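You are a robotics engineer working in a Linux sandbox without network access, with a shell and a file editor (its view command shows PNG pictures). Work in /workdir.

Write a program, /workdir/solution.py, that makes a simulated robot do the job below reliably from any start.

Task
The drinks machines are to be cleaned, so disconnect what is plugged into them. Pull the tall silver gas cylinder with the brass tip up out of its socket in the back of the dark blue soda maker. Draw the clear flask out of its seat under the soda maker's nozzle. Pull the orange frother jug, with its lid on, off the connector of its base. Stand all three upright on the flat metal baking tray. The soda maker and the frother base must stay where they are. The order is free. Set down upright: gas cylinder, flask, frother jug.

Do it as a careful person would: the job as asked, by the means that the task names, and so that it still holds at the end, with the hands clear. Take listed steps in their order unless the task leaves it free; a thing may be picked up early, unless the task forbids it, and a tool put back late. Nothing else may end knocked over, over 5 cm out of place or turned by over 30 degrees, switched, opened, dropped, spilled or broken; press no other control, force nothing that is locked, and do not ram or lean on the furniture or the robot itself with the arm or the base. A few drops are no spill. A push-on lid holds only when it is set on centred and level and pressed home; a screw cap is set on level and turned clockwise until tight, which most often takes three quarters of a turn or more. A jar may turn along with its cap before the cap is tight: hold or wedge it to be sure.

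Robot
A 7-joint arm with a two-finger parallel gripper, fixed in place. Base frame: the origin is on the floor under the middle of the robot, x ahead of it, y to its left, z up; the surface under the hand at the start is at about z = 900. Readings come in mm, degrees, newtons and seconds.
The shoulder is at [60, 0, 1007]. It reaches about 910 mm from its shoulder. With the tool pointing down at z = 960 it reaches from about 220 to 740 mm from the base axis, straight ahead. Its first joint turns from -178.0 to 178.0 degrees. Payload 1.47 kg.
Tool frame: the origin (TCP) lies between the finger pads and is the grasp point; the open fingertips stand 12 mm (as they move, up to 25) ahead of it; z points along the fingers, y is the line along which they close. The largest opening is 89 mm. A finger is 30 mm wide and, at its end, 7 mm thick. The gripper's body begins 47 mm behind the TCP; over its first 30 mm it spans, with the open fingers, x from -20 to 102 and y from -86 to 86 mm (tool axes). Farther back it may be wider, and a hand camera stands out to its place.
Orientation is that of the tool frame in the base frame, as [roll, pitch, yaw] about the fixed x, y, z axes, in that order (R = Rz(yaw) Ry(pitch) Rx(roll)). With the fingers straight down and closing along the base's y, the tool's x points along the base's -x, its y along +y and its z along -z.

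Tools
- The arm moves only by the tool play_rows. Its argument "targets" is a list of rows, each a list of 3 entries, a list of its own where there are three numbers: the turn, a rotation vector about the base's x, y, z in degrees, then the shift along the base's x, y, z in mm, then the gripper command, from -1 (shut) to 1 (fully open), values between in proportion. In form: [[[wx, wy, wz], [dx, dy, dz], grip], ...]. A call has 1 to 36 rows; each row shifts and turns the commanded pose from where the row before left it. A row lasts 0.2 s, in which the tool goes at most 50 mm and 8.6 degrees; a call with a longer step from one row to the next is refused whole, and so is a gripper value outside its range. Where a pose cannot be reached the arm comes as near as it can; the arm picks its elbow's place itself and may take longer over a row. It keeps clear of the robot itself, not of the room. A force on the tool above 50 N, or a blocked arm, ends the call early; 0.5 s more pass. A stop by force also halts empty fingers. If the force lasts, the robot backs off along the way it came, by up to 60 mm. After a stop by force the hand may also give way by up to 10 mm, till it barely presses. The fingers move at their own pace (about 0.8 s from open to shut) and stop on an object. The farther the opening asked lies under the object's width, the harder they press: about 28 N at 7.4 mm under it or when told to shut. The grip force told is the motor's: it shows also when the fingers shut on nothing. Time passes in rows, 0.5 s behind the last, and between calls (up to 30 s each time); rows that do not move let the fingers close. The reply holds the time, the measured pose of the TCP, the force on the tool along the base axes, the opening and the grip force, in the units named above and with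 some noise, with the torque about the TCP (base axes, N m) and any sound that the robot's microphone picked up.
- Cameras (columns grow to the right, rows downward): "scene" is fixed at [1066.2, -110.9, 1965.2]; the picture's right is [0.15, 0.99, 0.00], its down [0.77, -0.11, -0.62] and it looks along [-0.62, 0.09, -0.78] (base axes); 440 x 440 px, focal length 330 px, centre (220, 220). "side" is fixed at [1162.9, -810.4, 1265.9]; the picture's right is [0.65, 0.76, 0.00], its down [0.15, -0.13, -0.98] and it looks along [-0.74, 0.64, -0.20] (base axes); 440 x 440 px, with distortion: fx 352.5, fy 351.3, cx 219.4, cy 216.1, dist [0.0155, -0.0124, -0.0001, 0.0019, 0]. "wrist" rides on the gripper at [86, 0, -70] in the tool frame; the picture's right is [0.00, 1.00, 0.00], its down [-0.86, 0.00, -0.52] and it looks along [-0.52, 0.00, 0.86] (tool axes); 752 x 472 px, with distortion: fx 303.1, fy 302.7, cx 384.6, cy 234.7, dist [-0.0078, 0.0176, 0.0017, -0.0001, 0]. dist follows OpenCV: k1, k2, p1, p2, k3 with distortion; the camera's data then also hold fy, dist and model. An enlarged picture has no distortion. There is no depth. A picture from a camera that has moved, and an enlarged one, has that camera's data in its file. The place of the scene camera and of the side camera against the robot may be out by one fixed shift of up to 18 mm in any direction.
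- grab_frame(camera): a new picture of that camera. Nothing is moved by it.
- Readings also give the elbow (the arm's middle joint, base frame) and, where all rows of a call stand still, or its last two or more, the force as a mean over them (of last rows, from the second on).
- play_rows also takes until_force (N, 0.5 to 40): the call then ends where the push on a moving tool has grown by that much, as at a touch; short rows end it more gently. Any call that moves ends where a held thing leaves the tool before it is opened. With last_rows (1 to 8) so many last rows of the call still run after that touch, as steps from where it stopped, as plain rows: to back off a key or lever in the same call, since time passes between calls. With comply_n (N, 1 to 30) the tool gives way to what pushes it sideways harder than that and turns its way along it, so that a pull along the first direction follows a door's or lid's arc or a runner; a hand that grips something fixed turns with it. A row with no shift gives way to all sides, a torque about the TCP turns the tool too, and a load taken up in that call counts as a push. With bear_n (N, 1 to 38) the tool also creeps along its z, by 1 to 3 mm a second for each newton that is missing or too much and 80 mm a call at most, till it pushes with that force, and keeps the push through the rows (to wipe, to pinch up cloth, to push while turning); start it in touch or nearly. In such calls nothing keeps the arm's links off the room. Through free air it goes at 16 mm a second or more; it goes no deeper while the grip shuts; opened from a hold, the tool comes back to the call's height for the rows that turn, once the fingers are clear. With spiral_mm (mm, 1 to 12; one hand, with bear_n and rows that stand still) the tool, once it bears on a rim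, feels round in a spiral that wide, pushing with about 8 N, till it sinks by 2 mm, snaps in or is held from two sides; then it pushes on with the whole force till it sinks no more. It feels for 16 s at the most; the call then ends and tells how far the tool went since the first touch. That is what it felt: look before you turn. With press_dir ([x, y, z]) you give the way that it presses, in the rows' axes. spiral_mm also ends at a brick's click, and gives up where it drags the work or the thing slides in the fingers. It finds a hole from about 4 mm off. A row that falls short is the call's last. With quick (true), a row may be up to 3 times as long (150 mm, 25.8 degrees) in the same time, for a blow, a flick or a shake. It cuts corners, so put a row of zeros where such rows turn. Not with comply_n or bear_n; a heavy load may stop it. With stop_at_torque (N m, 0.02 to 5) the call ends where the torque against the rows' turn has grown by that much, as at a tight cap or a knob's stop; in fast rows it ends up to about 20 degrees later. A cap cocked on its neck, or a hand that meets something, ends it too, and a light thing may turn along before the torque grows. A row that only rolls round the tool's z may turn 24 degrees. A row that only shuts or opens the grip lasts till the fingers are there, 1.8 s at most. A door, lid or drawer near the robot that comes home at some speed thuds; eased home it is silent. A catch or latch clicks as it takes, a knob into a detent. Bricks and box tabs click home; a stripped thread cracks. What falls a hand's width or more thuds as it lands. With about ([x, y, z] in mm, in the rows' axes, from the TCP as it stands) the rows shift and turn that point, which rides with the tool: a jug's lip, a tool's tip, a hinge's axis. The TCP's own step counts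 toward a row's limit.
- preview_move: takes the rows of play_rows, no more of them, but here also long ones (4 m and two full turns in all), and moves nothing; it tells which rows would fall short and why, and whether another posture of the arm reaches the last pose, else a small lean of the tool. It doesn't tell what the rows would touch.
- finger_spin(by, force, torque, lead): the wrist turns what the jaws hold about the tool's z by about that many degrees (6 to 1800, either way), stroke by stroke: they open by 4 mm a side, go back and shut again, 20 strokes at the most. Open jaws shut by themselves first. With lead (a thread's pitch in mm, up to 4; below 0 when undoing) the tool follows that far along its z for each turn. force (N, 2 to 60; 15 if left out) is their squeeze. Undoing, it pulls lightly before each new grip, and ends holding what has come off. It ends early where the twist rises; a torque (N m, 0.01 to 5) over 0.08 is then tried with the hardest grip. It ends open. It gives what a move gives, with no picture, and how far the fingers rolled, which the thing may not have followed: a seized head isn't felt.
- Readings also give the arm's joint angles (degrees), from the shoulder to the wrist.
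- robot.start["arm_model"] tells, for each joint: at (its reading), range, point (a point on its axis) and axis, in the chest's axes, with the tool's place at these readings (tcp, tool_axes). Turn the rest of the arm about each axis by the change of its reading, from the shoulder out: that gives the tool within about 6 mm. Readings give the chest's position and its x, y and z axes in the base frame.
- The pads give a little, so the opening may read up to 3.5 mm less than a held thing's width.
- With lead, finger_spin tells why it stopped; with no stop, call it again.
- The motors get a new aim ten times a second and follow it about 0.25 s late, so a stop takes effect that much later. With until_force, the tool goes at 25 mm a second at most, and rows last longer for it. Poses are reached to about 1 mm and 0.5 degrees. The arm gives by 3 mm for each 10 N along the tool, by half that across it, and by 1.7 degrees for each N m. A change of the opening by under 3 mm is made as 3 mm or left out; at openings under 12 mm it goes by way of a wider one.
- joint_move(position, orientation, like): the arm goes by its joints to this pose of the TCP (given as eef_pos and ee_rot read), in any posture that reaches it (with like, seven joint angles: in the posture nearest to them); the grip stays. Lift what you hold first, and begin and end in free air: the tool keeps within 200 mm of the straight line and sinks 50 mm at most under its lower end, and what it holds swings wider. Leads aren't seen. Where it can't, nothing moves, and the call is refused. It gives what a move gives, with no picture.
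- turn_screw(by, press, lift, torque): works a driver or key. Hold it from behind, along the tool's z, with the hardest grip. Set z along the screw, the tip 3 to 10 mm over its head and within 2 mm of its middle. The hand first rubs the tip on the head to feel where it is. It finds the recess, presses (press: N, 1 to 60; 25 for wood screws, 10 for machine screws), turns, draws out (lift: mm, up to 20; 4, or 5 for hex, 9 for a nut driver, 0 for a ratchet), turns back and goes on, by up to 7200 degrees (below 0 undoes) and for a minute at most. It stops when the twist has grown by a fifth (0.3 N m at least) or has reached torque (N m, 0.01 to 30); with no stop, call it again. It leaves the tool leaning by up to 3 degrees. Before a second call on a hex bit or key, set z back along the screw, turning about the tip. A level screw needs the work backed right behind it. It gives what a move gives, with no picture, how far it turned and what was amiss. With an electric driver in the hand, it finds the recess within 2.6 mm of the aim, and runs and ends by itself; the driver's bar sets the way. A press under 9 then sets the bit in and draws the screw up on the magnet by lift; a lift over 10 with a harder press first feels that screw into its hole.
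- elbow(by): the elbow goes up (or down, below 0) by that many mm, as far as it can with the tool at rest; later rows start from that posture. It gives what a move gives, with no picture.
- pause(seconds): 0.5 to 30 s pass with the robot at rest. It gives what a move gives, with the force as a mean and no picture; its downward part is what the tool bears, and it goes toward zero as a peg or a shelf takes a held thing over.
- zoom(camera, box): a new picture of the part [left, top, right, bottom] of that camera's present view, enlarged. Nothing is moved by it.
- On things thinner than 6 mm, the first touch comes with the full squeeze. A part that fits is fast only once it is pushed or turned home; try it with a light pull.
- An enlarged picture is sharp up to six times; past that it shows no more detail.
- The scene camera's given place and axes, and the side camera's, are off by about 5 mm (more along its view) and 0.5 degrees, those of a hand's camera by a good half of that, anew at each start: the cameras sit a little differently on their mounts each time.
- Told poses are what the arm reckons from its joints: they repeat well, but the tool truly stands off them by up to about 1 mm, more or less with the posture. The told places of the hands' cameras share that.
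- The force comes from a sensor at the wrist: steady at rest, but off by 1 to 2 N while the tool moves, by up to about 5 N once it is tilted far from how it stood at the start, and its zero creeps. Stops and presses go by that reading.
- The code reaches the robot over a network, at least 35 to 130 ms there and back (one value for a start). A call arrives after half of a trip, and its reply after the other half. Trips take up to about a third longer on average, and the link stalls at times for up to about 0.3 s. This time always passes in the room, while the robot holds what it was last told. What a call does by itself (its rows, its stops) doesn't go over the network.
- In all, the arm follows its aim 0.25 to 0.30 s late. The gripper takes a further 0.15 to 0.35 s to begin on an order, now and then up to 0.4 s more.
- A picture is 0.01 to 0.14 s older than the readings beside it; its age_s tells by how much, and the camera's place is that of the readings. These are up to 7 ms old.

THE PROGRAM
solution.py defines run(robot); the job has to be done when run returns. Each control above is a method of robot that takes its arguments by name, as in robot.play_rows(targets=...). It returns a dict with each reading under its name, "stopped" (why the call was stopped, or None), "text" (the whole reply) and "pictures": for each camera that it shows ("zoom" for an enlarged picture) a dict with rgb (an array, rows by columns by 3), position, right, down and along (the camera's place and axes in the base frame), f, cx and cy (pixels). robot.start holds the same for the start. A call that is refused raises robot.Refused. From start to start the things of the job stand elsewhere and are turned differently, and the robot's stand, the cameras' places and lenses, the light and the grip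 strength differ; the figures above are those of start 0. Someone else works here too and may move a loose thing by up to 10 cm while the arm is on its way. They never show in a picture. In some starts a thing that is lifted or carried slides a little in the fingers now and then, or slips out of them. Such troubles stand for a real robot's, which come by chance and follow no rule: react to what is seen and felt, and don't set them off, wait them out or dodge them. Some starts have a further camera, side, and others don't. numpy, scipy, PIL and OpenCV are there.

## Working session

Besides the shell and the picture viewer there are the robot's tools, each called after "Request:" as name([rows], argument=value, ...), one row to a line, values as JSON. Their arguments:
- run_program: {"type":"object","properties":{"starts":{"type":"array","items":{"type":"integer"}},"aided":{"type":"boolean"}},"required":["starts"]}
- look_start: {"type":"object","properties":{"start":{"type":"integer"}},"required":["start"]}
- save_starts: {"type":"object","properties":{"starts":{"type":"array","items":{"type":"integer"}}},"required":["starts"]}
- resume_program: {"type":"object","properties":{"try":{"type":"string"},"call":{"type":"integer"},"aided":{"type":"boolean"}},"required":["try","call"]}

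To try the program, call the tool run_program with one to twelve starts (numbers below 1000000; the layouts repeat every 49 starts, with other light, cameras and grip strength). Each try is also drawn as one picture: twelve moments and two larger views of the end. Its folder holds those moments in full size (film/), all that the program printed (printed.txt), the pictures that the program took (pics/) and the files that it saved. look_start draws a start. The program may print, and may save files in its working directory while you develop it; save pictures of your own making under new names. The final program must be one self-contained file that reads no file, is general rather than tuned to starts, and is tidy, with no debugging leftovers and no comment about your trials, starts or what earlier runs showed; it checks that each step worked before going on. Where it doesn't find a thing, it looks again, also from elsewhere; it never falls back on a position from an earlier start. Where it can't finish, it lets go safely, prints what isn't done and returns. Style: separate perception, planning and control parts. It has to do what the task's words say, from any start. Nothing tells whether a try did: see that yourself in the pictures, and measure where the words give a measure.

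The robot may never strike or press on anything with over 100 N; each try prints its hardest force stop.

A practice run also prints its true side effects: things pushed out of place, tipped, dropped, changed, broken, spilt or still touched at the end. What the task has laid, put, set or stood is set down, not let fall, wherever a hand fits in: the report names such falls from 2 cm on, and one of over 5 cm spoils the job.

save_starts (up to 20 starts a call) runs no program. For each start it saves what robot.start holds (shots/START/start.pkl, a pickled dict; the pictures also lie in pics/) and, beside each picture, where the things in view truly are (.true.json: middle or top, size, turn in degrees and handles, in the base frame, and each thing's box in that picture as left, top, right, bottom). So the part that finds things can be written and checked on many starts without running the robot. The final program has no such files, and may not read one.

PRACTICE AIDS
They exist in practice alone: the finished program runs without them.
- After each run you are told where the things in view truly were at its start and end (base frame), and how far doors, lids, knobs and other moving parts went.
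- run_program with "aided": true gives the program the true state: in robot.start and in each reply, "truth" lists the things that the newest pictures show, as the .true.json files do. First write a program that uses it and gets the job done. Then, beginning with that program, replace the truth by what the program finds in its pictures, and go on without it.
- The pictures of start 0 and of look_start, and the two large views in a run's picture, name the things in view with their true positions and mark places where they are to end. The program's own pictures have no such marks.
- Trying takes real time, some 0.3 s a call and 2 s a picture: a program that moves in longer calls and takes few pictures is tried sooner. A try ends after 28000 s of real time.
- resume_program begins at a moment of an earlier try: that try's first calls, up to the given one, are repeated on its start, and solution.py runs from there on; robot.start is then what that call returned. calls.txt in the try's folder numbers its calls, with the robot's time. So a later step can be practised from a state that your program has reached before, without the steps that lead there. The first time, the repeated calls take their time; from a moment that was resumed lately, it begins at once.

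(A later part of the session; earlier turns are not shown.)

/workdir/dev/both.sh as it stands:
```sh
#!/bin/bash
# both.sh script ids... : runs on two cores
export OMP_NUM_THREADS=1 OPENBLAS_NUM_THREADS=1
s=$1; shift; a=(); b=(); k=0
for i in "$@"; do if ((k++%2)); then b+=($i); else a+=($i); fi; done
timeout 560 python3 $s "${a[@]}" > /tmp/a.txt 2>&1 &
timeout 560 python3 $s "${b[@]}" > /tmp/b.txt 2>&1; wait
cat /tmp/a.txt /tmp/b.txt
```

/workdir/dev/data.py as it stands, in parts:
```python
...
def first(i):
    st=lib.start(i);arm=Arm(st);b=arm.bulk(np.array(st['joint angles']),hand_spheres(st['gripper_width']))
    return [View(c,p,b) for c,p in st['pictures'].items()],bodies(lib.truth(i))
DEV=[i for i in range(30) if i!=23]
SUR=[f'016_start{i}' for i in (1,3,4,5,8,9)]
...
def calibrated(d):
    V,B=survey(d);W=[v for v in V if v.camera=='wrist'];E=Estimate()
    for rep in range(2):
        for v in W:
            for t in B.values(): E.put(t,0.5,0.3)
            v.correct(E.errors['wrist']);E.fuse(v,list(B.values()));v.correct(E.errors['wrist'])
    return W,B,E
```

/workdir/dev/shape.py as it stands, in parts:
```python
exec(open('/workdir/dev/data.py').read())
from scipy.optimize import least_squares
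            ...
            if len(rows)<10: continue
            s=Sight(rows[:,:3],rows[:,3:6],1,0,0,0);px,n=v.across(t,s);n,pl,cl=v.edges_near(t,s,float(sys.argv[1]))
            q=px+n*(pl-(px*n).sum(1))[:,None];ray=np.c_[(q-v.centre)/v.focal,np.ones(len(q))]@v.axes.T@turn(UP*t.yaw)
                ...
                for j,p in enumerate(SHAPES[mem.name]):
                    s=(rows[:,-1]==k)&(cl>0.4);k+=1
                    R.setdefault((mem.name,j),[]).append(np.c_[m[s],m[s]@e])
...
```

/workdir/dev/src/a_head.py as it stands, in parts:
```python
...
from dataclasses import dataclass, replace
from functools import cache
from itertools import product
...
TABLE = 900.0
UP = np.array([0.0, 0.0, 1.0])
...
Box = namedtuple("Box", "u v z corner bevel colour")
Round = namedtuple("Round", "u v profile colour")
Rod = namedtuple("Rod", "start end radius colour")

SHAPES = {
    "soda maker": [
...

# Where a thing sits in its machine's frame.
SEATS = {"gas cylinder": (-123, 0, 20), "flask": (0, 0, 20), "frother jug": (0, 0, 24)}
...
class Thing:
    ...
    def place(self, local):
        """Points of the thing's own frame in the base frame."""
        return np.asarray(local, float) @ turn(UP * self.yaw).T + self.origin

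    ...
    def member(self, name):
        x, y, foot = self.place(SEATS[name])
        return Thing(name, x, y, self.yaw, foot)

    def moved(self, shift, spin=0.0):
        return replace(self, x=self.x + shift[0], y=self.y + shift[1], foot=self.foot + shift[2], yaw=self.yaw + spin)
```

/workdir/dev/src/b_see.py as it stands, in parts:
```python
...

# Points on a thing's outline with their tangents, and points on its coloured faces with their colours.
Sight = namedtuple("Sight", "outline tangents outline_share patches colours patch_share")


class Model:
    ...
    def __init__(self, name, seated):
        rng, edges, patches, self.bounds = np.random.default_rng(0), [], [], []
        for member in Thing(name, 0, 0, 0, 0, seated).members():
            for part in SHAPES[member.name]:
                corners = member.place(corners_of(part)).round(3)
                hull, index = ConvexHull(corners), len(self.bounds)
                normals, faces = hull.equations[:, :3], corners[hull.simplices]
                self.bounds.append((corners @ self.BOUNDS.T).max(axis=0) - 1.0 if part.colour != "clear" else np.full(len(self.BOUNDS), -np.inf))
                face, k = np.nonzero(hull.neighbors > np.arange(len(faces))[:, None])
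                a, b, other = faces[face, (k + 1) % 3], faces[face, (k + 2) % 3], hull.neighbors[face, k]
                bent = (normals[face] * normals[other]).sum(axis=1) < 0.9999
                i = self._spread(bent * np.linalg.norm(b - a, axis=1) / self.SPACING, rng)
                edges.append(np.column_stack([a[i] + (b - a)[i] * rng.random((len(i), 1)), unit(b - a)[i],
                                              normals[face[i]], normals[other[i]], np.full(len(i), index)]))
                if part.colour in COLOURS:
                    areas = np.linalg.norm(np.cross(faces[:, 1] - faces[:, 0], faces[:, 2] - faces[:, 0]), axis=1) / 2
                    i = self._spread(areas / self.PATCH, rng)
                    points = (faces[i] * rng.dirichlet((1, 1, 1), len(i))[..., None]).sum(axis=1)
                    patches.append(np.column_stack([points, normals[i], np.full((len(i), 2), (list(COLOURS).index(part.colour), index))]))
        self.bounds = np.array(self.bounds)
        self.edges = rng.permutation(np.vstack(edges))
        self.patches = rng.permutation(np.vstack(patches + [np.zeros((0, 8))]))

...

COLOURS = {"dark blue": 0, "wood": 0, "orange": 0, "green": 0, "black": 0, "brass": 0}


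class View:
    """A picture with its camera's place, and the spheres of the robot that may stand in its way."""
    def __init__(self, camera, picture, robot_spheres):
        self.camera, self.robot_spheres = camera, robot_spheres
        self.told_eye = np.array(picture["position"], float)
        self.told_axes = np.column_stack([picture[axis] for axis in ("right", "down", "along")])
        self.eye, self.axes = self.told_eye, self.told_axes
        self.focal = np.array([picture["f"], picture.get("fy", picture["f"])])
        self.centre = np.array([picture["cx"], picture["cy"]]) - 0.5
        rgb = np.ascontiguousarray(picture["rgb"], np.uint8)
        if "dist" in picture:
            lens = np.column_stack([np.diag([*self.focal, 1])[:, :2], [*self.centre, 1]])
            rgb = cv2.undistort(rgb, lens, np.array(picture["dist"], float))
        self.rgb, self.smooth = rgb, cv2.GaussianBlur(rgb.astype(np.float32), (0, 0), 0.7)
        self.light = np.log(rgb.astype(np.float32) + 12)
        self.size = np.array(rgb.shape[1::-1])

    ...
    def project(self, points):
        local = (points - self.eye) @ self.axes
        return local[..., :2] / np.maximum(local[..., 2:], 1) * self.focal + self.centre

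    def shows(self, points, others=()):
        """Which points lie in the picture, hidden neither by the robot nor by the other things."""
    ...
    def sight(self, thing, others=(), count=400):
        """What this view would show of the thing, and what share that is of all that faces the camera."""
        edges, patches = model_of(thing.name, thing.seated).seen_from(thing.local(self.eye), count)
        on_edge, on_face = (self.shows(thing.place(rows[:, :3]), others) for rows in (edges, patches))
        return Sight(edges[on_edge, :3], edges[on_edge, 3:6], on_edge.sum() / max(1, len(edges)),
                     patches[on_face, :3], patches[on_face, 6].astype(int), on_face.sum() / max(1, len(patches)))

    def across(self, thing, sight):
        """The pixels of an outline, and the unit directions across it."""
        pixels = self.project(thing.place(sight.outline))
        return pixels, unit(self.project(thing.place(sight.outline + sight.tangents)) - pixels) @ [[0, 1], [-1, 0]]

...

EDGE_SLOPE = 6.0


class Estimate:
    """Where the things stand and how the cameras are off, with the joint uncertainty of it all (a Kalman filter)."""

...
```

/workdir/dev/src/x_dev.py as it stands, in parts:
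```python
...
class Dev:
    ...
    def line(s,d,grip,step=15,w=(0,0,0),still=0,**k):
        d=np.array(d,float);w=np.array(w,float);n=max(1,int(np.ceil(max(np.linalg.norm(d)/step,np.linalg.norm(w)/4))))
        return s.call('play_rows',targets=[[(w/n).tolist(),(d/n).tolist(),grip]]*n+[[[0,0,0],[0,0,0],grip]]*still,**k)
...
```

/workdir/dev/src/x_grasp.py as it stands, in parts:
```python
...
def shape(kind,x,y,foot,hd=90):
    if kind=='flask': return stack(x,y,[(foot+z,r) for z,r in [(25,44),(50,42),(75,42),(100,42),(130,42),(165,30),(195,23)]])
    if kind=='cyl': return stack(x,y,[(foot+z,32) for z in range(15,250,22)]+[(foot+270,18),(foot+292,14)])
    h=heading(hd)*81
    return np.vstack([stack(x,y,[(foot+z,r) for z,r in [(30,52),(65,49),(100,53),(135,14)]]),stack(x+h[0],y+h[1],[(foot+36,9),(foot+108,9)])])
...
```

View /tmp/v.png

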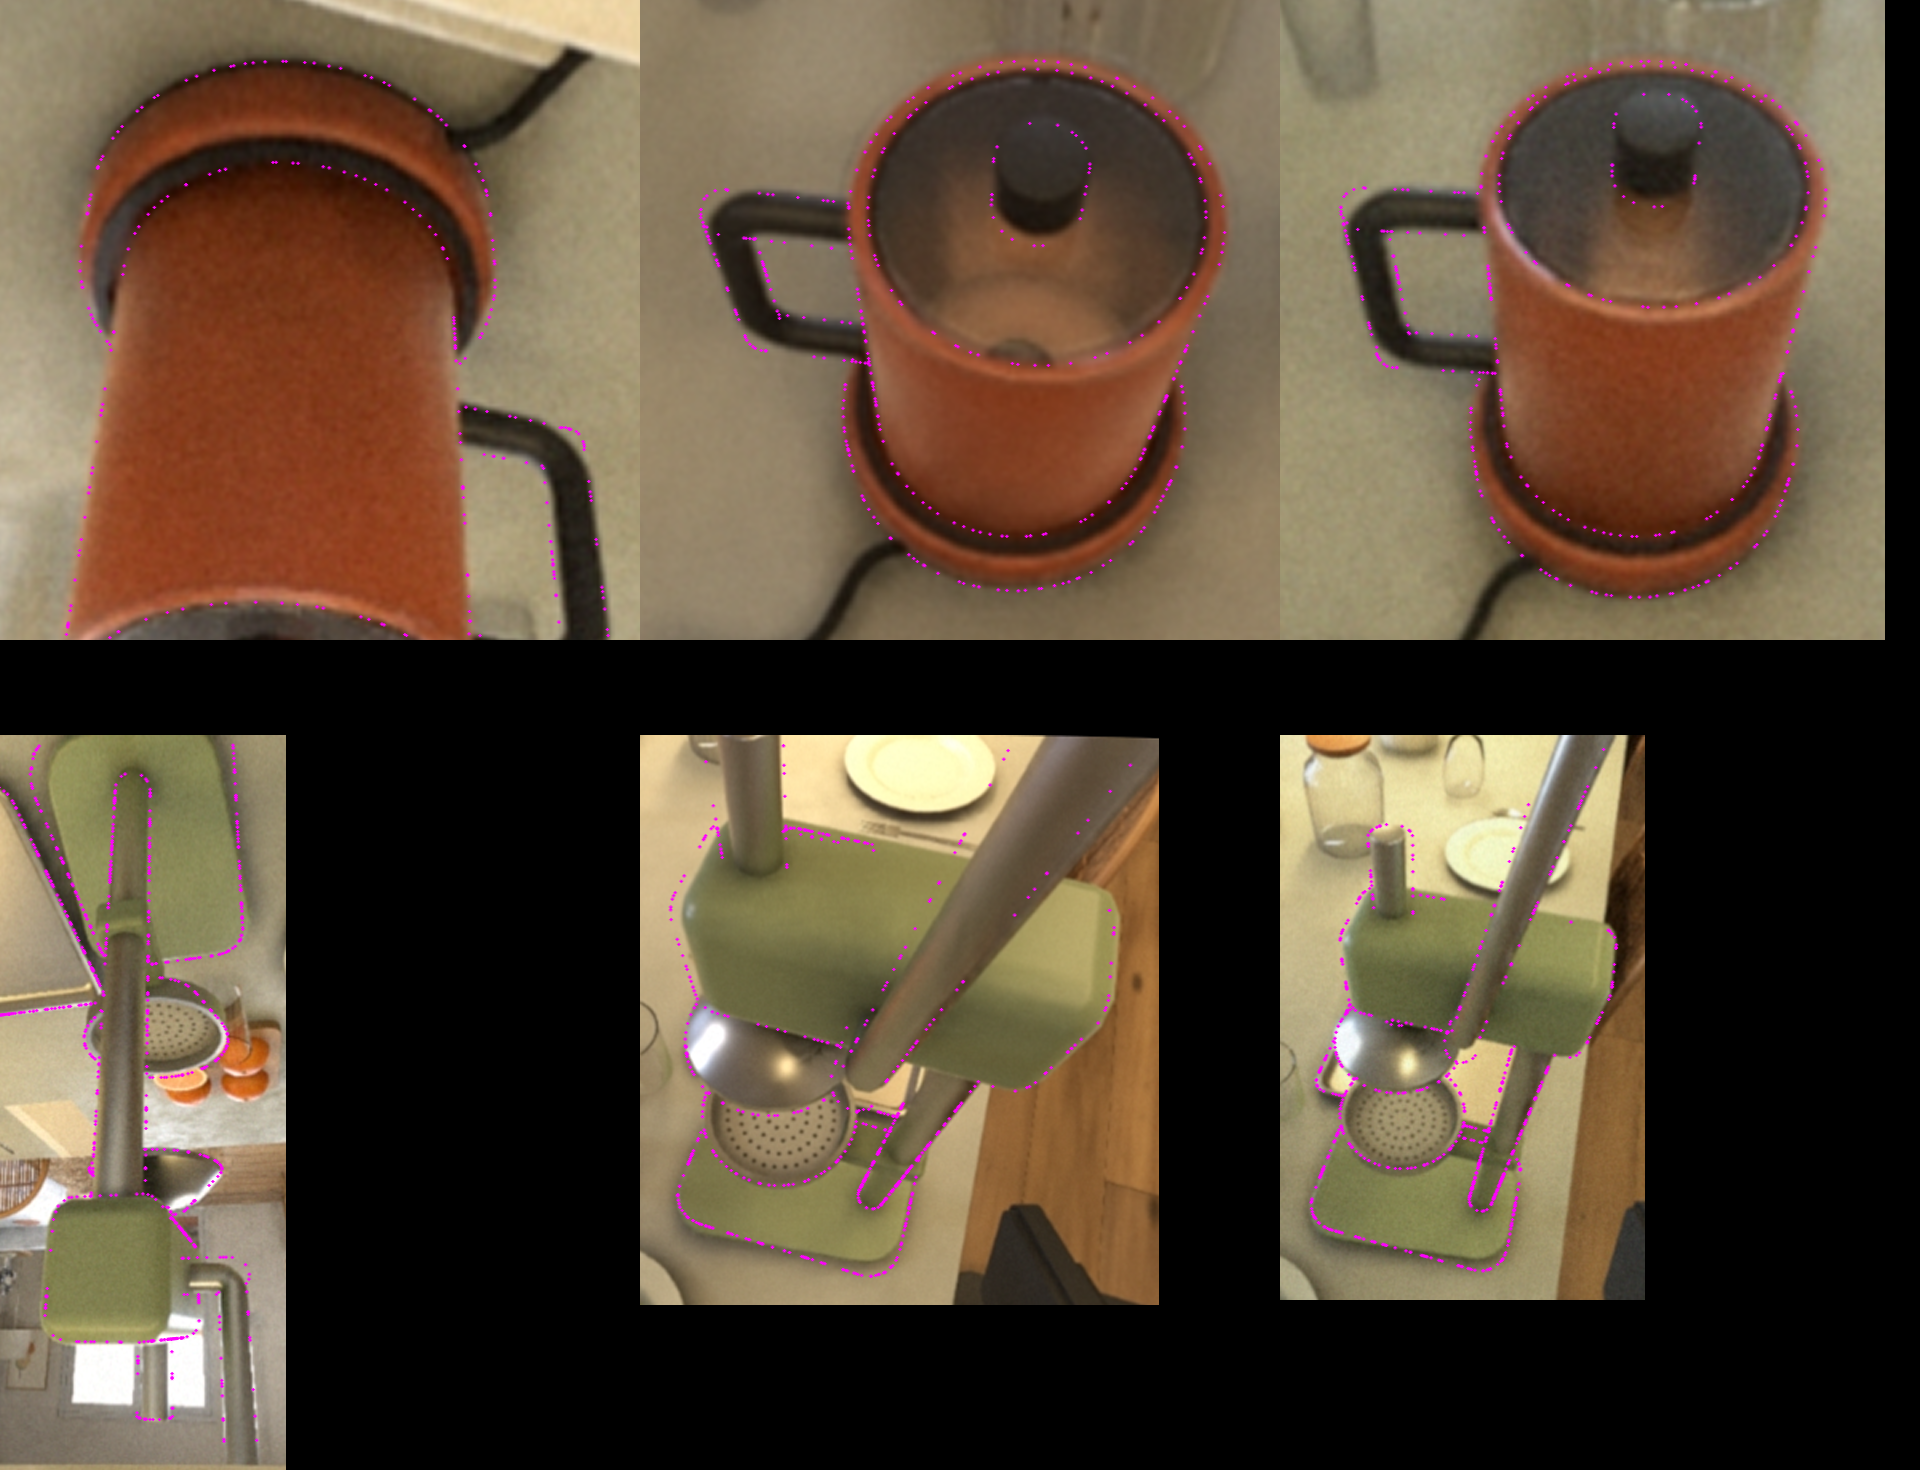

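```bash
cd /workdir && python3 - <<'E'
s=open('dev/src/a_head.py').read()
a=s.index('SHAPES = {');b=s.index('# Where a thing sits')
s=s[:a]+'''# A part without a colour is room to keep out of, not something to be seen.
SHAPES = {
    "soda maker": [
        Box((-163, 55), (-62, 62), (0, 2), 0.5, 0.5, "black"),
        Box((-163, 55), (-62, 62), (0, 20), 8, 7, "dark blue"),
        Box((-83, -53), (-36, 36), (20, 350), 7, 7, "wood"),
        Box((-51.5, 42), (-39, 39), (272, 325), 9, 9, "dark blue"),
        Box((-51.5, 43), (-39, 39), (263, 272), 1, 1, None),
        Round(0, 0, ((325, 15.5), (331, 15.5)), "white"),
        Round(0, 0, ((266, 24), (272, 24)), "black"),
        Rod((42, -25, 290), (67, -25, 290), 4.5, "metal"),
        Rod((42, 25, 290), (67, 25, 290), 4.5, "metal"),
        Rod((70, -22, 290), (70, 22, 290), 4.5, "metal"),
        Round(-123, 0, ((20, 38), (60, 38)), "dark blue")],
    "gas cylinder": [
        Round(0, 0, ((0, 30), (80, 30)), "metal"),
        Round(0, 0, ((80, 30), (199, 30)), "dark blue"),
        Round(0, 0, ((199, 30), (241, 30), (275, 12)), "metal"),
        Round(0, 0, ((275, 12), (285, 12)), "metal"),
        Round(0, 0, ((285, 11), (305, 11)), "brass")],
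    "flask": [
        Round(0, 0, ((0, 36), (5, 40), (141, 40), (193, 21)), "clear"),
        Round(0, 0, ((193, 21), (215, 21)), "clear")],
    "frother jug": [
        Round(0, 0, ((0, 45.5), (124, 46)), "orange"),
        Round(0, 0, ((124, 42), (127, 42)), "smoked"),
        Round(0, 0, ((130, 10), (147, 10)), "black"),
        Rod((82, 0, 42), (82, 0, 102), 4.5, "black"),
        Rod((46, 0, 108), (76, 0, 108), 4.5, "black"),
        Rod((46, 0, 36), (76, 0, 36), 4.5, "black")],
    "frother base": [
        Round(0, 0, ((0, 57), (19, 57), (23, 54)), "orange"),
        Round(0, 0, ((23, 52), (24, 52)), "black")],
    "tray": [Box((-135, 135), (-195, 195), (16, 18), 20, 1, "metal")],
    "citrus press": [
        Box((-112, 112), (-73, 73), (8, 20), 30, 5, "green"),
        Round(-76, 0, ((20, 12), (330, 12)), "metal"),
        Box((-92, -38), (-16, 16), (150, 175), 4, 4, "green"),
        Box((-99, 37), (-27, 27), (330, 390), 10, 10, "green"),
        Round(15, 0, ((313, 8), (430, 8)), "metal"),
        Round(15, 0, ((287, 45), (313, 20)), "metal"),
        Round(15, 0, ((150, 35), (184, 54)), "metal"),
        Rod((-35, 25, 360), (-35, 50, 360), 7, "metal"),
        Rod((-36, 50, 360), (-60, 50, 535), 6, "metal"),
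        Rod((-60, 50, 535), (-75, 50, 630), 12, "wood")]}

'''+s[b:]
open('dev/src/a_head.py','w').write(s)
s=open('dev/src/b_see.py').read()
s=s.replace("            for part in SHAPES[member.name]:\n","            for part in (part for part in SHAPES[member.name] if part.colour):\n")
open('dev/src/b_see.py','w').write(s)
s=open('dev/shape.py').read()
s=s.replace("                    s=(rows[:,-1]==k)","                    if not p.colour: continue\n                    s=(rows[:,-1]==k)")
open('dev/shape.py','w').write(s)
E
python3 dev/shape.py 2.5
```

```text
016_start1 [ 0.36  0.56 -4.87  0.23  0.16 -0.13]
016_start3 [ 3.6  -0.98 -4.26  0.09  0.18  0.1 ]
016_start4 [-0.14 -0.95 -2.24  0.22 -0.24  0.01]
016_start5 [ 0.46 -0.97 -7.27 -0.2  -0.14 -0.07]
016_start8 [ 1.3   0.36 -4.52 -0.04 -0.1  -0.05]
016_start9 [-0.83 -0.84  1.1   0.22 -0.03 -0.04]
soda maker 0 1953 0.58->0.50 [-163.    55.    62.     0.     2.     0.5    0.5] -> [-162.6   54.9   62.2   -2.3    4.9    0.5    3.5]
soda maker 1 2919 1.12->0.54 [-163.   55.   62.    0.   20.    8.    7.] -> [-162.6   54.9   62.2   -3.4   17.     8.     4.7]
soda maker 2 3800 0.55->0.52 [-83. -53.  36.  20. 350.   7.   7.] -> [-83.1 -53.2  36.1  21.  350.6   7.    7.5]
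soda maker 3 1735 0.47->0.35 [-51.5  42.   39.  272.  325.    9.    9. ] -> [-51.9  41.7  39.7 272.1 325.1   9.    9.9]
soda maker 5 459 0.45->0.32 [  0.  325.   15.5 331.   15.5] -> [  0.1 325.8  15.3 331.   15.8]
soda maker 6 39 0.75->0.62 [  0. 266.  24. 272.  24.] -> [ -0.7 266.3  24.  272.   24. ]
soda maker 7 194 1.11->0.66 [ 42.  -25.  290.   67.  -25.  290.    4.5] -> [ 44.3 -24.  293.2  69.2 -26.9 289.7   2.3]
soda maker 8 178 0.96->1.02 [ 42.   25.  290.   67.   25.  290.    4.5] -> [ 41.7  24.6 290.   67.5  25.8 290.    3.6]
soda maker 9 361 0.62->0.50 [ 70.  -22.  290.   70.   22.  290.    4.5] -> [ 69.5 -23.  290.3  70.6  21.5 289.9   4.2]
soda maker 10 888 0.74->0.70 [-123.   20.   38.   60.   38.] -> [-122.7   20.1   38.2   60.6   37.9]
flask 0 2614 0.56->0.52 [  0.   0.  36.   5.  40. 141.  40. 193.  21.] -> [ -0.1   0.7  36.8   6.7  40.2 141.7  39.7 195.1  20.3]
flask 1 410 1.09->1.02 [  0. 193.  21. 215.  21.] -> [  0.  192.9  21.3 214.   21.3]
gas cylinder 0 427 0.71->0.48 [ 0.  0. 30. 80. 30.] -> [ 0.7 -0.  30.  83.3 30.4]
gas cylinder 1 1530 0.44->0.41 [  0.  80.  30. 199.  30.] -> [  0.1  80.8  30.2 201.1  30.2]
gas cylinder 2 1303 0.49->0.42 [  0. 199.  30. 241.  30. 275.  12.] -> [ -0.1 200.2  30.1 240.8  30.1 278.4  10.3]
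gas cylinder 3 186 0.85->0.63 [  0. 275.  12. 285.  12.] -> [ -0.3 274.8  11.2 285.2  11.8]
gas cylinder 4 364 0.44->0.43 [  0. 285.  11. 305.  11.] -> [ -0.1 284.7  11.1 305.2  10.9]
frother base 0 1267 0.98->0.77 [ 0.  0. 57. 19. 57. 23. 54.] -> [-0.  -0.6 57.2 26.2 54.3 23.  54. ]
frother base 1 901 0.98->0.60 [ 0. 23. 52. 24. 52.] -> [ 0.  23.6 52.5 27.3 53.5]
frother jug 0 2666 1.03->0.92 [  0.    0.   45.5 124.   46. ] -> [ -0.1  -1.9  45.2 122.5  46. ]
frother jug 1 1430 0.73->0.47 [  0. 124.  42. 127.  42.] -> [ -0.3 125.   41.2 126.5  41.9]
frother jug 2 377 0.52->0.54 [  0. 130.  10. 147.  10.] -> [  0.1 129.8  10.  147.2  10. ]
frother jug 3 614 0.77->0.44 [ 82.    0.   42.   82.    0.  102.    4.5] -> [ 82.    0.1  42.6  81.1  -0.  101.5   4.8]
frother jug 4 273 1.45->0.67 [ 46.    0.  108.   76.    0.  108.    4.5] -> [ 46.1  -1.8 108.6  77.6   0.4 107.4   4.3]
frother jug 5 190 0.75->0.61 [46.   0.  36.  76.   0.  36.   4.5] -> [46.  -0.3 34.6 75.1 -0.1 36.3  4.6]
tray 0 4102 0.75->0.68 [-135.  135.  195.   16.   18.   20.    1.] -> [-134.6  134.9  194.6   16.    17.7   20.1    0.9]
citrus press 0 3278 1.77->1.63 [-112.  112.   73.    8.   20.   30.    5.] -> [-112.7  111.5   74.4    8.4   18.6   28.9    5.1]
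citrus press 1 2272 0.88->0.47 [-76.  20.  12. 330.  12.] -> [-77.   16.3  11.8 330.   11.8]
citrus press 2 662 1.47->0.67 [-92. -38.  16. 150. 175.   4.   4.] -> [-94.4 -35.7  15.6 151.  171.8   4.    4. ]
citrus press 3 831 0.64->0.50 [-99.  37.  27. 330. 390.  10.  10.] -> [-99.3  36.3  27.5 331.  390.2  10.5   9.9]
citrus press 4 156 0.71->0.44 [ 15. 313.   8. 430.   8.] -> [ 15.4 312.3   6.5 430.4   7.5]
citrus press 5 441 0.77->0.67 [ 15. 287.  45. 313.  20.] -> [ 15.3 286.3  44.6 312.5  22.6]
citrus press 6 1244 1.35->1.23 [ 15. 150.  35. 184.  54.] -> [ 14.9 150.   35.1 183.1  53.6]
citrus press 7 50 0.97->0.41 [-35.  25. 360. -35.  50. 360.   7.] -> [-34.2  25.  360.9 -35.   50.2 360.    5.8]
citrus press 8 333 0.76->0.60 [-36.  50. 360. -60.  50. 535.   6.] -> [-35.6  49.3 361.7 -61.   51.5 534.9   5.3]
```

```bash
cd /workdir && cat > /tmp/t.py <<'E'
exec(open('/workdir/dev/data.py').read())
rows=[];bg=[]
g=np.array([(x,y,900) for x in np.arange(350,800,25) for y in np.arange(-800,800,25)],float)
def add(v,B):
    pts=g[v.shows(g)]
    if len(pts)<15: return
    at=lambda P:v.light[tuple(v.project(P).round().astype(int).T[::-1])]
    L=at(pts);ok=L.max(1)<np.log(245+12);ref=np.median(L[ok] if ok.sum()>8 else L,0)
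    F=lambda l:np.c_[l[:,0]-l[:,1],l[:,2]-l[:,1],l[:,1]]
    ref=np.median(F(L[ok] if ok.sum()>8 else L),0)
    bg.append(F(L)-ref)
    for t in B.values():
        s=v.sight(t,[o for o in B.values() if o is not t])
        for c in set(s.colours):
            m=s.colours==c
            if m.sum()>25: rows.append([c,['scene','side','wrist'].index(v.camera),*np.median(F(at(t.place(s.patches[m]))),0),*ref])
for i in DEV:
    V,B=first(i)
    for v in V: add(v,B)
for d in SUR:
    W,B,E=calibrated(d)
    for v in W[1:]: add(v,B)
rows=np.array(rows);np.set_printoptions(precision=2,suppress=True)
print('ref',np.percentile(rows[:,5:],[2,50,98],axis=0).T.ravel())
for c,n in enumerate(COLOURS):
    for cam in range(3):
        r=rows[(rows[:,0]==c)&(rows[:,1]==cam)]
        if len(r): print(n,cam,len(r),'abs',np.median(r[:,2:5],0),r[:,2:5].std(0),'rel',np.median(r[:,2:5]-r[:,5:],0),(r[:,2:5]-r[:,5:]).std(0))
im=np.full((900,1100,3),255,np.uint8);P=lambda a,b:(int(300+a*600),int(300-b*600))
for b in bg:
    for a in b[::6]: cv2.circle(im,P(*a[:2]),1,(190,190,190),-1)
for r in rows: cv2.circle(im,P(*(r[2:4]-r[5:7])),4,[(160,80,0),(0,180,220),(0,0,220),(0,170,0),(0,0,0),(255,0,255)][int(r[0])],-1 if r[1]==2 else 1)
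cv2.line(im,P(-1,0),P(2,0),0);cv2.line(im,P(0,-2),P(0,1),0)
cv2.imwrite('/tmp/v.png',im)
E
python3 /tmp/t.py
```

```text
ref [ 0.04  0.09  0.14 -0.32 -0.27 -0.23  4.74  4.95  5.11]
dark blue 0 29 abs [-0.01 -0.18  4.38] [0.05 0.05 0.12] rel [-0.1   0.1  -0.57] [0.04 0.04 0.09]
dark blue 1 29 abs [-0.06 -0.13  4.29] [0.05 0.05 0.12] rel [-0.15  0.15 -0.65] [0.04 0.05 0.09]
dark blue 2 54 abs [-0.05 -0.17  4.32] [0.04 0.03 0.14] rel [-0.16  0.1  -0.57] [0.03 0.03 0.15]
wood 0 29 abs [ 0.25 -0.41  4.65] [0.06 0.09 0.12] rel [ 0.16 -0.13 -0.33] [0.05 0.08 0.08]
wood 1 29 abs [ 0.26 -0.39  4.62] [0.05 0.08 0.16] rel [ 0.16 -0.11 -0.36] [0.04 0.08 0.12]
wood 2 42 abs [ 0.35 -0.57  4.6 ] [0.03 0.05 0.16] rel [ 0.24 -0.3  -0.31] [0.02 0.05 0.17]
orange 0 29 abs [ 0.55 -0.43  4.25] [0.1  0.06 0.17] rel [ 0.47 -0.15 -0.79] [0.11 0.07 0.16]
orange 1 29 abs [ 0.6  -0.44  4.17] [0.13 0.09 0.14] rel [ 0.49 -0.17 -0.79] [0.13 0.09 0.13]
orange 2 26 abs [ 0.62 -0.49  4.26] [0.1  0.09 0.17] rel [ 0.5  -0.22 -0.7 ] [0.1  0.09 0.19]
green 0 29 abs [ 0.02 -0.43  4.98] [0.02 0.03 0.07] rel [-0.06 -0.15  0.01] [0.01 0.01 0.04]
green 1 29 abs [ 0.03 -0.4   4.98] [0.02 0.03 0.11] rel [-0.07 -0.13  0.01] [0.01 0.02 0.08]
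green 2 54 abs [ 0.03 -0.42  5.01] [0.03 0.03 0.09] rel [-0.07 -0.15  0.05] [0.01 0.02 0.11]
black 0 3 abs [ 0.41 -0.34  4.  ] [0.15 0.08 0.13] rel [ 0.32 -0.03 -0.9 ] [0.15 0.08 0.16]
black 1 1 abs [ 0.11 -0.17  3.79] [0. 0. 0.] rel [ 0.    0.08 -1.03] [0. 0. 0.]
```

View /tmp/v.png

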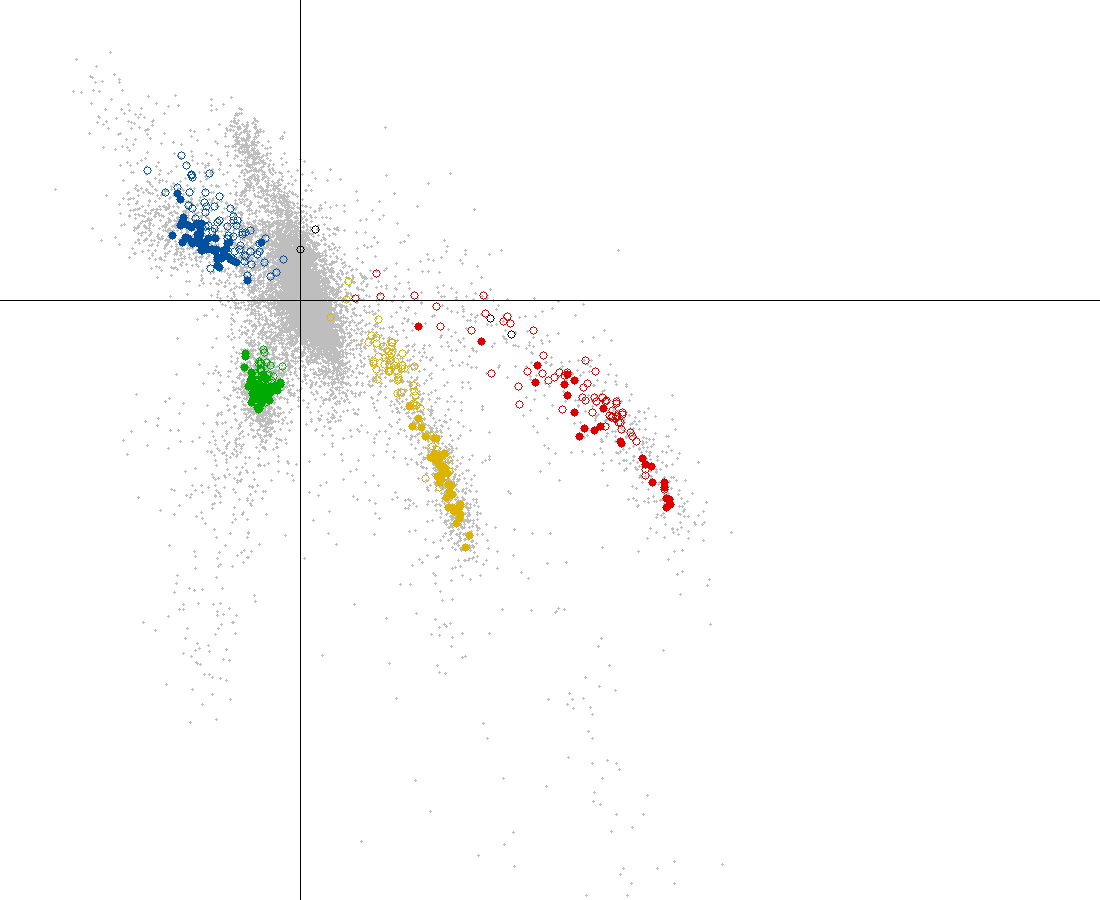

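```bash
cd /workdir && python3 - <<'E'
s=open('dev/src/b_see.py').read()
s=s.replace('''COLOURS = {"dark blue": 0, "wood": 0, "orange": 0, "green": 0, "black": 0, "brass": 0}


''','')
s=s.replace('''

EDGE_SLOPE = 6.0

''','''
    def _evidence(self, blur):
        """Maps, blurred by about so many pixels, of how edges lie and of how well each colour fits."""
        level = int(np.clip(round(2 * np.log2(blur)), -1, 8))
        if level not in self.maps:
            sigma = 2 ** (level / 2)
            edges = cv2.GaussianBlur(self.edge_map, (0, 0), sigma) * np.hypot(1, 0.7 * sigma)
            colours = np.array([cv2.GaussianBlur(fit, (0, 0), sigma / 2) for fit in self.colour_maps])
            edges[[0, -1]] = edges[:, [0, -1]] = colours[:, [0, -1]] = colours[:, :, [0, -1]] = 0
            self.maps[level] = edges.reshape(-1, 2).T.copy(), colours.reshape(len(COLOURS), -1)
        return self.maps[level]

    @cached_property
    def edge_map(self):
        """Twice the angle of the picture's slope, as a vector that grows to length one at a clear edge."""
        dx, dy = (cv2.Sobel(self.smooth, cv2.CV_32F, *order, scale=1 / 8) for order in ((1, 0), (0, 1)))
        xx, yy, xy = ((a * b).sum(axis=2) for a, b in ((dx, dx), (dy, dy), (dx, dy)))
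        return np.dstack([xx - yy, 2 * xy]) / (xx + yy + EDGE_SLOPE ** 2)[..., None]

    @cached_property
    def colour_maps(self):
        """How well each pixel fits each colour, with the counter as the reference for the light."""
        red, green, blue = np.log(self.smooth + 12).transpose(2, 0, 1)
        shades = np.dstack([red - green, blue - green, green])
        columns, rows = self.project(COUNTER_POINTS[self.shows(COUNTER_POINTS)]).astype(int).T
        lit = self.smooth[rows, columns].max(axis=1, initial=0) < 245
        shades -= np.median(np.vstack([shades[rows, columns][lit]] + 20 * [COUNTER_SHADE]), axis=0)
        maps = []
        for pale, deep, spread in COLOURS.values():
            scale = np.float32([1, 1, 0.2]) / spread
            off, span = (shades - np.float32(pale)) * scale, np.float32(np.subtract(deep, pale)) * scale
            off -= np.clip(off @ span / (span @ span), 0, 1)[..., None] * span
            maps.append(np.exp(-0.5 * (off ** 2).sum(axis=2)))
        return maps

    def _pixel_index(self, points, shifts):
        """Where in the flattened picture the points fall for each shift; the dead border for those outside."""
        x, y, depth = ((points - self.eye) @ self.axes).T.astype(np.float32)[:, None] + (shifts @ self.axes).T.astype(np.float32)[..., None]
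        column, row = (np.clip(a / np.maximum(depth, 1) * f + c + 0.5, 0, size - 1).astype(np.int32)
                       for a, f, c, size in zip((x, y), self.focal.tolist(), self.centre.tolist(), self.size.tolist()))
        return row * int(self.size[0]) + column

    def rate(self, thing, sight, shifts, blur):
        """How well the picture bears out the thing at each shift, from 0 to 1, looking about `blur` mm around."""
        edges, colours = self._evidence(blur * self.focal[0] / np.linalg.norm(thing.place(sight.outline) - self.eye, axis=1).mean())
        x, y = self.across(thing, sight)[1].T.astype(np.float32)
        index = self._pixel_index(thing.place(sight.outline), shifts)
        rating = np.clip(edges[0, index] * (x * x - y * y) + edges[1, index] * (2 * x * y), -0.5, 1).mean(axis=1)
        if len(sight.patches) < 8:
            return rating
        return (rating + colours[sight.colours, self._pixel_index(thing.place(sight.patches), shifts)].mean(axis=1)) / 2

    def best_near(self, thing, others, reach, swing, step):
        """The best of the places within `reach` mm and `swing` degrees, tried in steps of `step` mm."""
        sight = self.sight(thing, others, 100 if step > 10 else 200)
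        if sight.share < 0.2:
            return Match(thing, 0.0, sight.share)
        line = step * np.arange(-(reach // step), reach // step + 1)
        shifts = np.array(list(product(line, line, [0])))
        spins = np.linspace(-swing, swing, 1 + 2 * int(swing / (0.5 * step)))
        ratings = np.array([self.rate(thing.moved(0 * UP, spin), sight, shifts, step / 2) for spin in spins])
        i, k = np.unravel_index(np.argmax(ratings), ratings.shape)
        return Match(thing.moved(shifts[k], spins[i]), float(ratings[i, k]), sight.share)

    def match(self, thing, others, reach, swing):
        """The place near the thing's own at which the picture shows it best, found from coarse to fine."""
        for step in (16, 6, 2):
            if reach >= step or step == 2:
                found = self.best_near(thing, others, reach, swing, step)
                thing, reach, swing = found.thing, min(reach, 1.2 * step), min(swing, 0.8 * step)
        return found

    def candidates(self, thing, count=5):
        """The likeliest places of a thing anywhere on the counter within the arm's reach."""
        found = [self.best_near(replace(thing, x=x, y=y, yaw=yaw), (), 100, 10, 20)
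                 for x in (350, 570, 790) for y in range(-770, 800, 220) for yaw in range(0, SYMMETRY.get(thing.name, 360), 30)]
        found.sort(key=lambda match: -match.rating * match.share ** 0.3)
        return [self.match(match.thing, (), 24, 15) for match in found[:count]]

''')
s=s.replace('''# Points on a thing's outline with their tangents, and points on its coloured faces with their colours.
Sight = namedtuple("Sight", "outline tangents outline_share patches colours patch_share")
''','''# Shades are log(red / green), log(blue / green) and log(green). Each colour runs from a pale to a deep shade,
# told as differences from the counter's, and has a spread.
COLOURS = {"dark blue": ((-0.11, 0.07, -0.45), (-0.28, 0.2, -0.9), 0.05),
           "wood": ((0.14, -0.12, -0.2), (0.29, -0.44, -0.45), 0.045),
           "orange": ((0.35, -0.08, -0.6), (0.66, -0.36, -0.9), 0.075),
           "green": ((-0.06, -0.11, 0.1), (-0.08, -0.2, -0.1), 0.035),
           "black": ((-0.03, 0.08, -1.0), (-0.05, 0.2, -1.8), 0.08)}
COUNTER_SHADE = (0.09, -0.27, 4.95)
COUNTER_POINTS = np.array(list(product(range(350, 800, 25), range(-800, 800, 25), [TABLE])))
EDGE_SLOPE = 6.0
SYMMETRY = {"tray": 180, "gas cylinder": 1, "flask": 1}

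# Points on a thing's outline with their tangents, the share of the outline that they are, and points on its coloured faces.
Sight = namedtuple("Sight", "outline tangents share patches colours")
Match = namedtuple("Match", "thing rating share")
''')
s=s.replace('''                     patches[on_face, :3], patches[on_face, 6].astype(int), on_face.sum() / max(1, len(patches)))''','''                     patches[on_face, :3], patches[on_face, 6].astype(int))''').replace('outline_share','share')
s=s.replace("        self.light = np.log(rgb.astype(np.float32) + 12)\n        self.size = np.array(rgb.shape[1::-1])","        self.size, self.maps = np.array(rgb.shape[1::-1]), {}")
open('dev/src/b_see.py','w').write(s)
s=open('dev/src/a_head.py').read().replace('import cache','import cache, cached_property')
open('dev/src/a_head.py','w').write(s)
E
sed -i 's/Sight(rows\[:,:3\],rows\[:,3:6\],1,0,0,0)/Sight(rows[:,:3],rows[:,3:6],1,0,0)/' dev/shape.py
cat >> dev/data.py <<'E'
def err(t,b):
    s=SYMMETRY.get(t.name,360)
    return np.hypot(t.x-b.x,t.y-b.y),(t.yaw-b.yaw+s/2)%s-s/2
E
cat > dev/glob.py.txt <<'E'
E
rm dev/glob.py.txt; cat > dev/t_glob.py <<'E'
exec(open('/workdir/dev/data.py').read())
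import time
for i in map(int,sys.argv[1:]):
    V,B=first(i);t0=time.time();o=f'{i:2d}'
    v=[v for v in V if v.camera=='scene'][0]
    for n,b in B.items():
        C=sorted(v.candidates(b,8),key=lambda m:-m.rating*m.share**0.3);good=lambda m:err(m.thing,b)[0]<45 and abs(err(m.thing,b)[1])<20
        g=[m for m in C if good(m)];f=[m for m in C if not good(m)]
        o+=f' | {n[-4:]} '+(f'{g[0].rating:.2f} s{g[0].share:.1f} e{err(g[0].thing,b)[0]:2.0f},{err(g[0].thing,b)[1]:3.0f}' if g else 'MISS           ')+(f' f{f[0].rating:.2f} s{f[0].share:.1f} {err(f[0].thing,b)[0]:3.0f}' if f else ' '*14)+('' if good(C[0]) else '!!')
    print(o,f'{time.time()-t0:.0f}s',flush=True)
E
dev/both.sh dev/t_glob.py $(seq 0 22) $(seq 24 29)
```

```text
 0 | aker 0.56 s1.0 e15, -1 f0.33 s1.0 124 | base 0.56 s1.0 e16, -2 f0.59 s1.0  18!! | tray 0.88 s1.0 e16, -0 f0.73 s0.5 316 | ress 0.65 s1.0 e14,  0 f0.35 s1.0   6 4s
 2 | aker 0.56 s1.0 e26, -1 f0.37 s1.0 202 | base 0.61 s1.0 e23, -2 f0.60 s1.0  23 | tray 0.57 s1.0 e35,  0 f0.41 s1.0 758 | ress 0.53 s1.0 e28,  1 f0.42 s1.0  39 4s
 4 | aker 0.57 s1.0 e 8, -0 f0.32 s1.0  12 | base 0.58 s1.0 e 8,  1 f0.53 s1.0   8 | tray 0.62 s1.0 e22,  0 f0.50 s1.0 350 | ress 0.70 s1.0 e 8, -2 f0.52 s1.0  26 4s
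 6 | aker 0.54 s1.0 e 9,  1 f0.33 s1.0 134 | base 0.59 s1.0 e12, -1 f0.57 s1.0  12 | tray 0.94 s1.0 e 2,  0 f0.74 s0.5 330 | ress 0.65 s1.0 e 1, -1 f0.40 s1.0  26 4s
 8 | aker 0.60 s1.0 e 6, -0 f0.62 s0.2 514 | base 0.48 s1.0 e10,-14 f0.47 s1.0   6 | tray 0.65 s1.0 e26, -3 f0.55 s1.0 600 | ress 0.70 s1.0 e11,  0 f0.53 s1.0  18 3s
10 | aker 0.52 s1.0 e13, -1 f0.36 s0.9 696 | base 0.55 s1.0 e13,  1 f0.54 s1.0  13 | tray 0.73 s1.0 e20, -0 f0.41 s1.0 545 | ress 0.65 s1.0 e21, -0 f0.45 s1.0  33 4s
12 | aker 0.56 s1.0 e10, -2 f0.34 s1.0 124 | base 0.60 s1.0 e10, -3 f0.62 s1.0  10!! | tray 0.93 s1.0 e10,  0 f0.54 s1.0  59 | ress 0.69 s1.0 e11,  1 f0.43 s1.0  17 4s
14 | aker 0.46 s1.0 e24,  1 f0.27 s1.0 118 | base 0.60 s1.0 e30, -0 f0.58 s1.0  30 | tray 0.91 s1.0 e18, -0 f0.84 s0.5 324 | ress 0.65 s1.0 e16, -3 f0.39 s1.0  55 4s
16 | aker 0.55 s1.0 e23, -1 f0.30 s1.0 103 | base 0.63 s1.0 e22, -2 f0.62 s1.0  22 | tray 0.92 s1.0 e15,  0 f0.70 s0.5 274 | ress 0.67 s1.0 e21,  2 f0.46 s1.0  15 4s
18 | aker 0.54 s1.0 e29, -2 f0.37 s1.0  97 | base 0.64 s1.0 e24,-16 f0.66 s1.0  28!! | tray 0.89 s0.8 e11,  0 f0.60 s1.0 266 | ress 0.62 s1.0 e16,  1 f0.46 s1.0  33 4s
20 | aker 0.65 s1.0 e13,  1 f0.41 s1.0 132 | base 0.73 s1.0 e13, -1 f0.70 s1.0  12 | tray 0.68 s0.7 e33,  0 f0.56 s0.8 608 | ress 0.59 s0.5 e24, -1 f0.36 s0.7  41 4s
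22 | aker 0.51 s1.0 e 8,  3 f0.29 s1.0  11 | base 0.61 s1.0 e 7, -1 f0.60 s1.0   8 | tray 0.86 s1.0 e12, -0 f0.82 s0.5 324 | ress 0.65 s1.0 e11, -2 f0.44 s1.0  21 4s
25 | aker 0.50 s1.0 e 3, -0 f0.27 s1.0 111 | base 0.54 s1.0 e 6, -3 f0.53 s1.0   6 | tray 0.77 s1.0 e 8,  0 f0.73 s0.6 330 | ress 0.63 s1.0 e 4, -1 f0.42 s1.0  18 4s
27 | aker 0.51 s0.9 e 6,  0 f0.35 s0.9 110 | base 0.55 s1.0 e 6,  1 f0.50 s1.0   4 | tray 0.67 s1.0 e 8,  0 f0.50 s1.0 328 | ress 0.66 s1.0 e 4, -1 f0.42 s1.0  29 3s
29 | aker 0.57 s1.0 e14,  1 f0.31 s1.0  13 | base 0.53 s1.0 e13,  3 f0.48 s1.0  11 | tray 0.62 s1.0 e 6,  1 f0.48 s1.0 338 | ress 0.67 s1.0 e15, -0 f0.52 s1.0  23 4s
 1 | aker 0.53 s1.0 e16,  1 f0.35 s1.0  17 | base 0.66 s1.0 e17, -3 f0.65 s1.0  15 | tray 0.90 s0.9 e17, -0 f0.74 s0.5 264 | ress 0.68 s1.0 e17,  1 f0.46 s1.0  24 4s
 3 | aker 0.51 s1.0 e38, -0 f0.31 s1.0 158 | base MISS            f0.60 s1.0  41!! | tray 0.93 s1.0 e26,  0 f0.53 s1.0  90 | ress 0.65 s1.0 e33, -0 f0.43 s1.0  19 4s
 5 | aker 0.40 s1.0 e 9, -1 f0.31 s1.0 130 | base 0.57 s1.0 e11,  0 f0.54 s1.0  11 | tray 0.71 s1.0 e 8, -1 f0.50 s1.0 337 | ress 0.62 s1.0 e 4,  3 f0.40 s0.9  21 4s
 7 | aker 0.53 s1.0 e24, -0 f0.27 s1.0 112 | base 0.59 s1.0 e21, -1 f0.60 s1.0  21!! | tray 0.94 s1.0 e23,  0 f0.60 s0.5 266 | ress 0.70 s1.0 e25, -1 f0.43 s1.0  18 3s
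 9 | aker 0.56 s1.0 e16, -0 f0.31 s1.0 128 | base 0.62 s1.0 e17,  2 f0.59 s1.0  16 | tray 0.90 s1.0 e16,  0 f0.71 s0.5 298 | ress 0.65 s1.0 e13, -1 f0.44 s1.0  42 4s
11 | aker 0.50 s1.0 e32, -1 f0.31 s1.0 137 | base 0.62 s1.0 e35, 17 f0.61 s1.0  33 | tray 0.85 s1.0 e25,  1               | ress 0.61 s1.0 e26,  0 f0.40 s1.0   5 4s
13 | aker 0.51 s1.0 e12,  1 f0.28 s1.0 163 | base 0.54 s1.0 e14,  1 f0.53 s1.0  16 | tray 0.71 s1.0 e31,  2 f0.46 s0.5 998 | ress 0.38 s1.0 e27,  2 f0.17 s0.4 871 4s
15 | aker 0.44 s1.0 e18,  0 f0.32 s1.0 126 | base 0.63 s1.0 e13, -0 f0.58 s1.0  14 | tray 0.93 s0.9 e21,  1 f0.59 s0.6 357 | ress 0.60 s1.0 e12, -3 f0.42 s1.0  18 3s
17 | aker 0.62 s1.0 e23,  1 f0.37 s1.0 116 | base 0.66 s1.0 e18, -1 f0.63 s1.0  19 | tray 0.81 s0.9 e15,  0 f0.52 s0.6 258 | ress 0.66 s0.8 e17, -1 f0.51 s0.8  23 4s
19 | aker 0.45 s1.0 e23, -0 f0.28 s1.0  62 | base 0.58 s1.0 e24, -3 f0.58 s1.0  25!! | tray 0.92 s1.0 e23,  0 f0.77 s0.4 353 | ress 0.63 s1.0 e22, -0 f0.40 s1.0  11 4s
21 | aker 0.52 s1.0 e 6, -0 f0.33 s1.0 109 | base 0.52 s1.0 e 6,  1 f0.43 s0.3 378 | tray 0.68 s1.0 e 4,  1 f0.50 s1.0 380 | ress 0.66 s1.0 e 7,  3 f0.44 s1.0  16 4s
24 | aker 0.59 s1.0 e 7,  2 f0.33 s1.0  15 | base 0.63 s1.0 e10, -0 f0.55 s1.0  11 | tray 0.66 s1.0 e 8,  3 f0.53 s0.7 969 | ress 0.70 s1.0 e 5, -0 f0.49 s1.0  18 4s
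26 | aker 0.54 s1.0 e 3,  2 f0.33 s1.0 107 | base MISS            f0.59 s1.0   4!! | tray 0.92 s1.0 e 4,  0 f0.67 s0.5 290 | ress 0.70 s1.0 e 2,  0 f0.44 s1.0  27 4s
28 | aker 0.57 s1.0 e12,  1 f0.37 s0.6 930 | base 0.58 s1.0 e12, -1 f0.51 s1.0  13 | tray 0.72 s1.0 e 6, -1 f0.59 s0.8 962 | ress 0.69 s1.0 e 8, -1 f0.50 s1.0  24 5s
```

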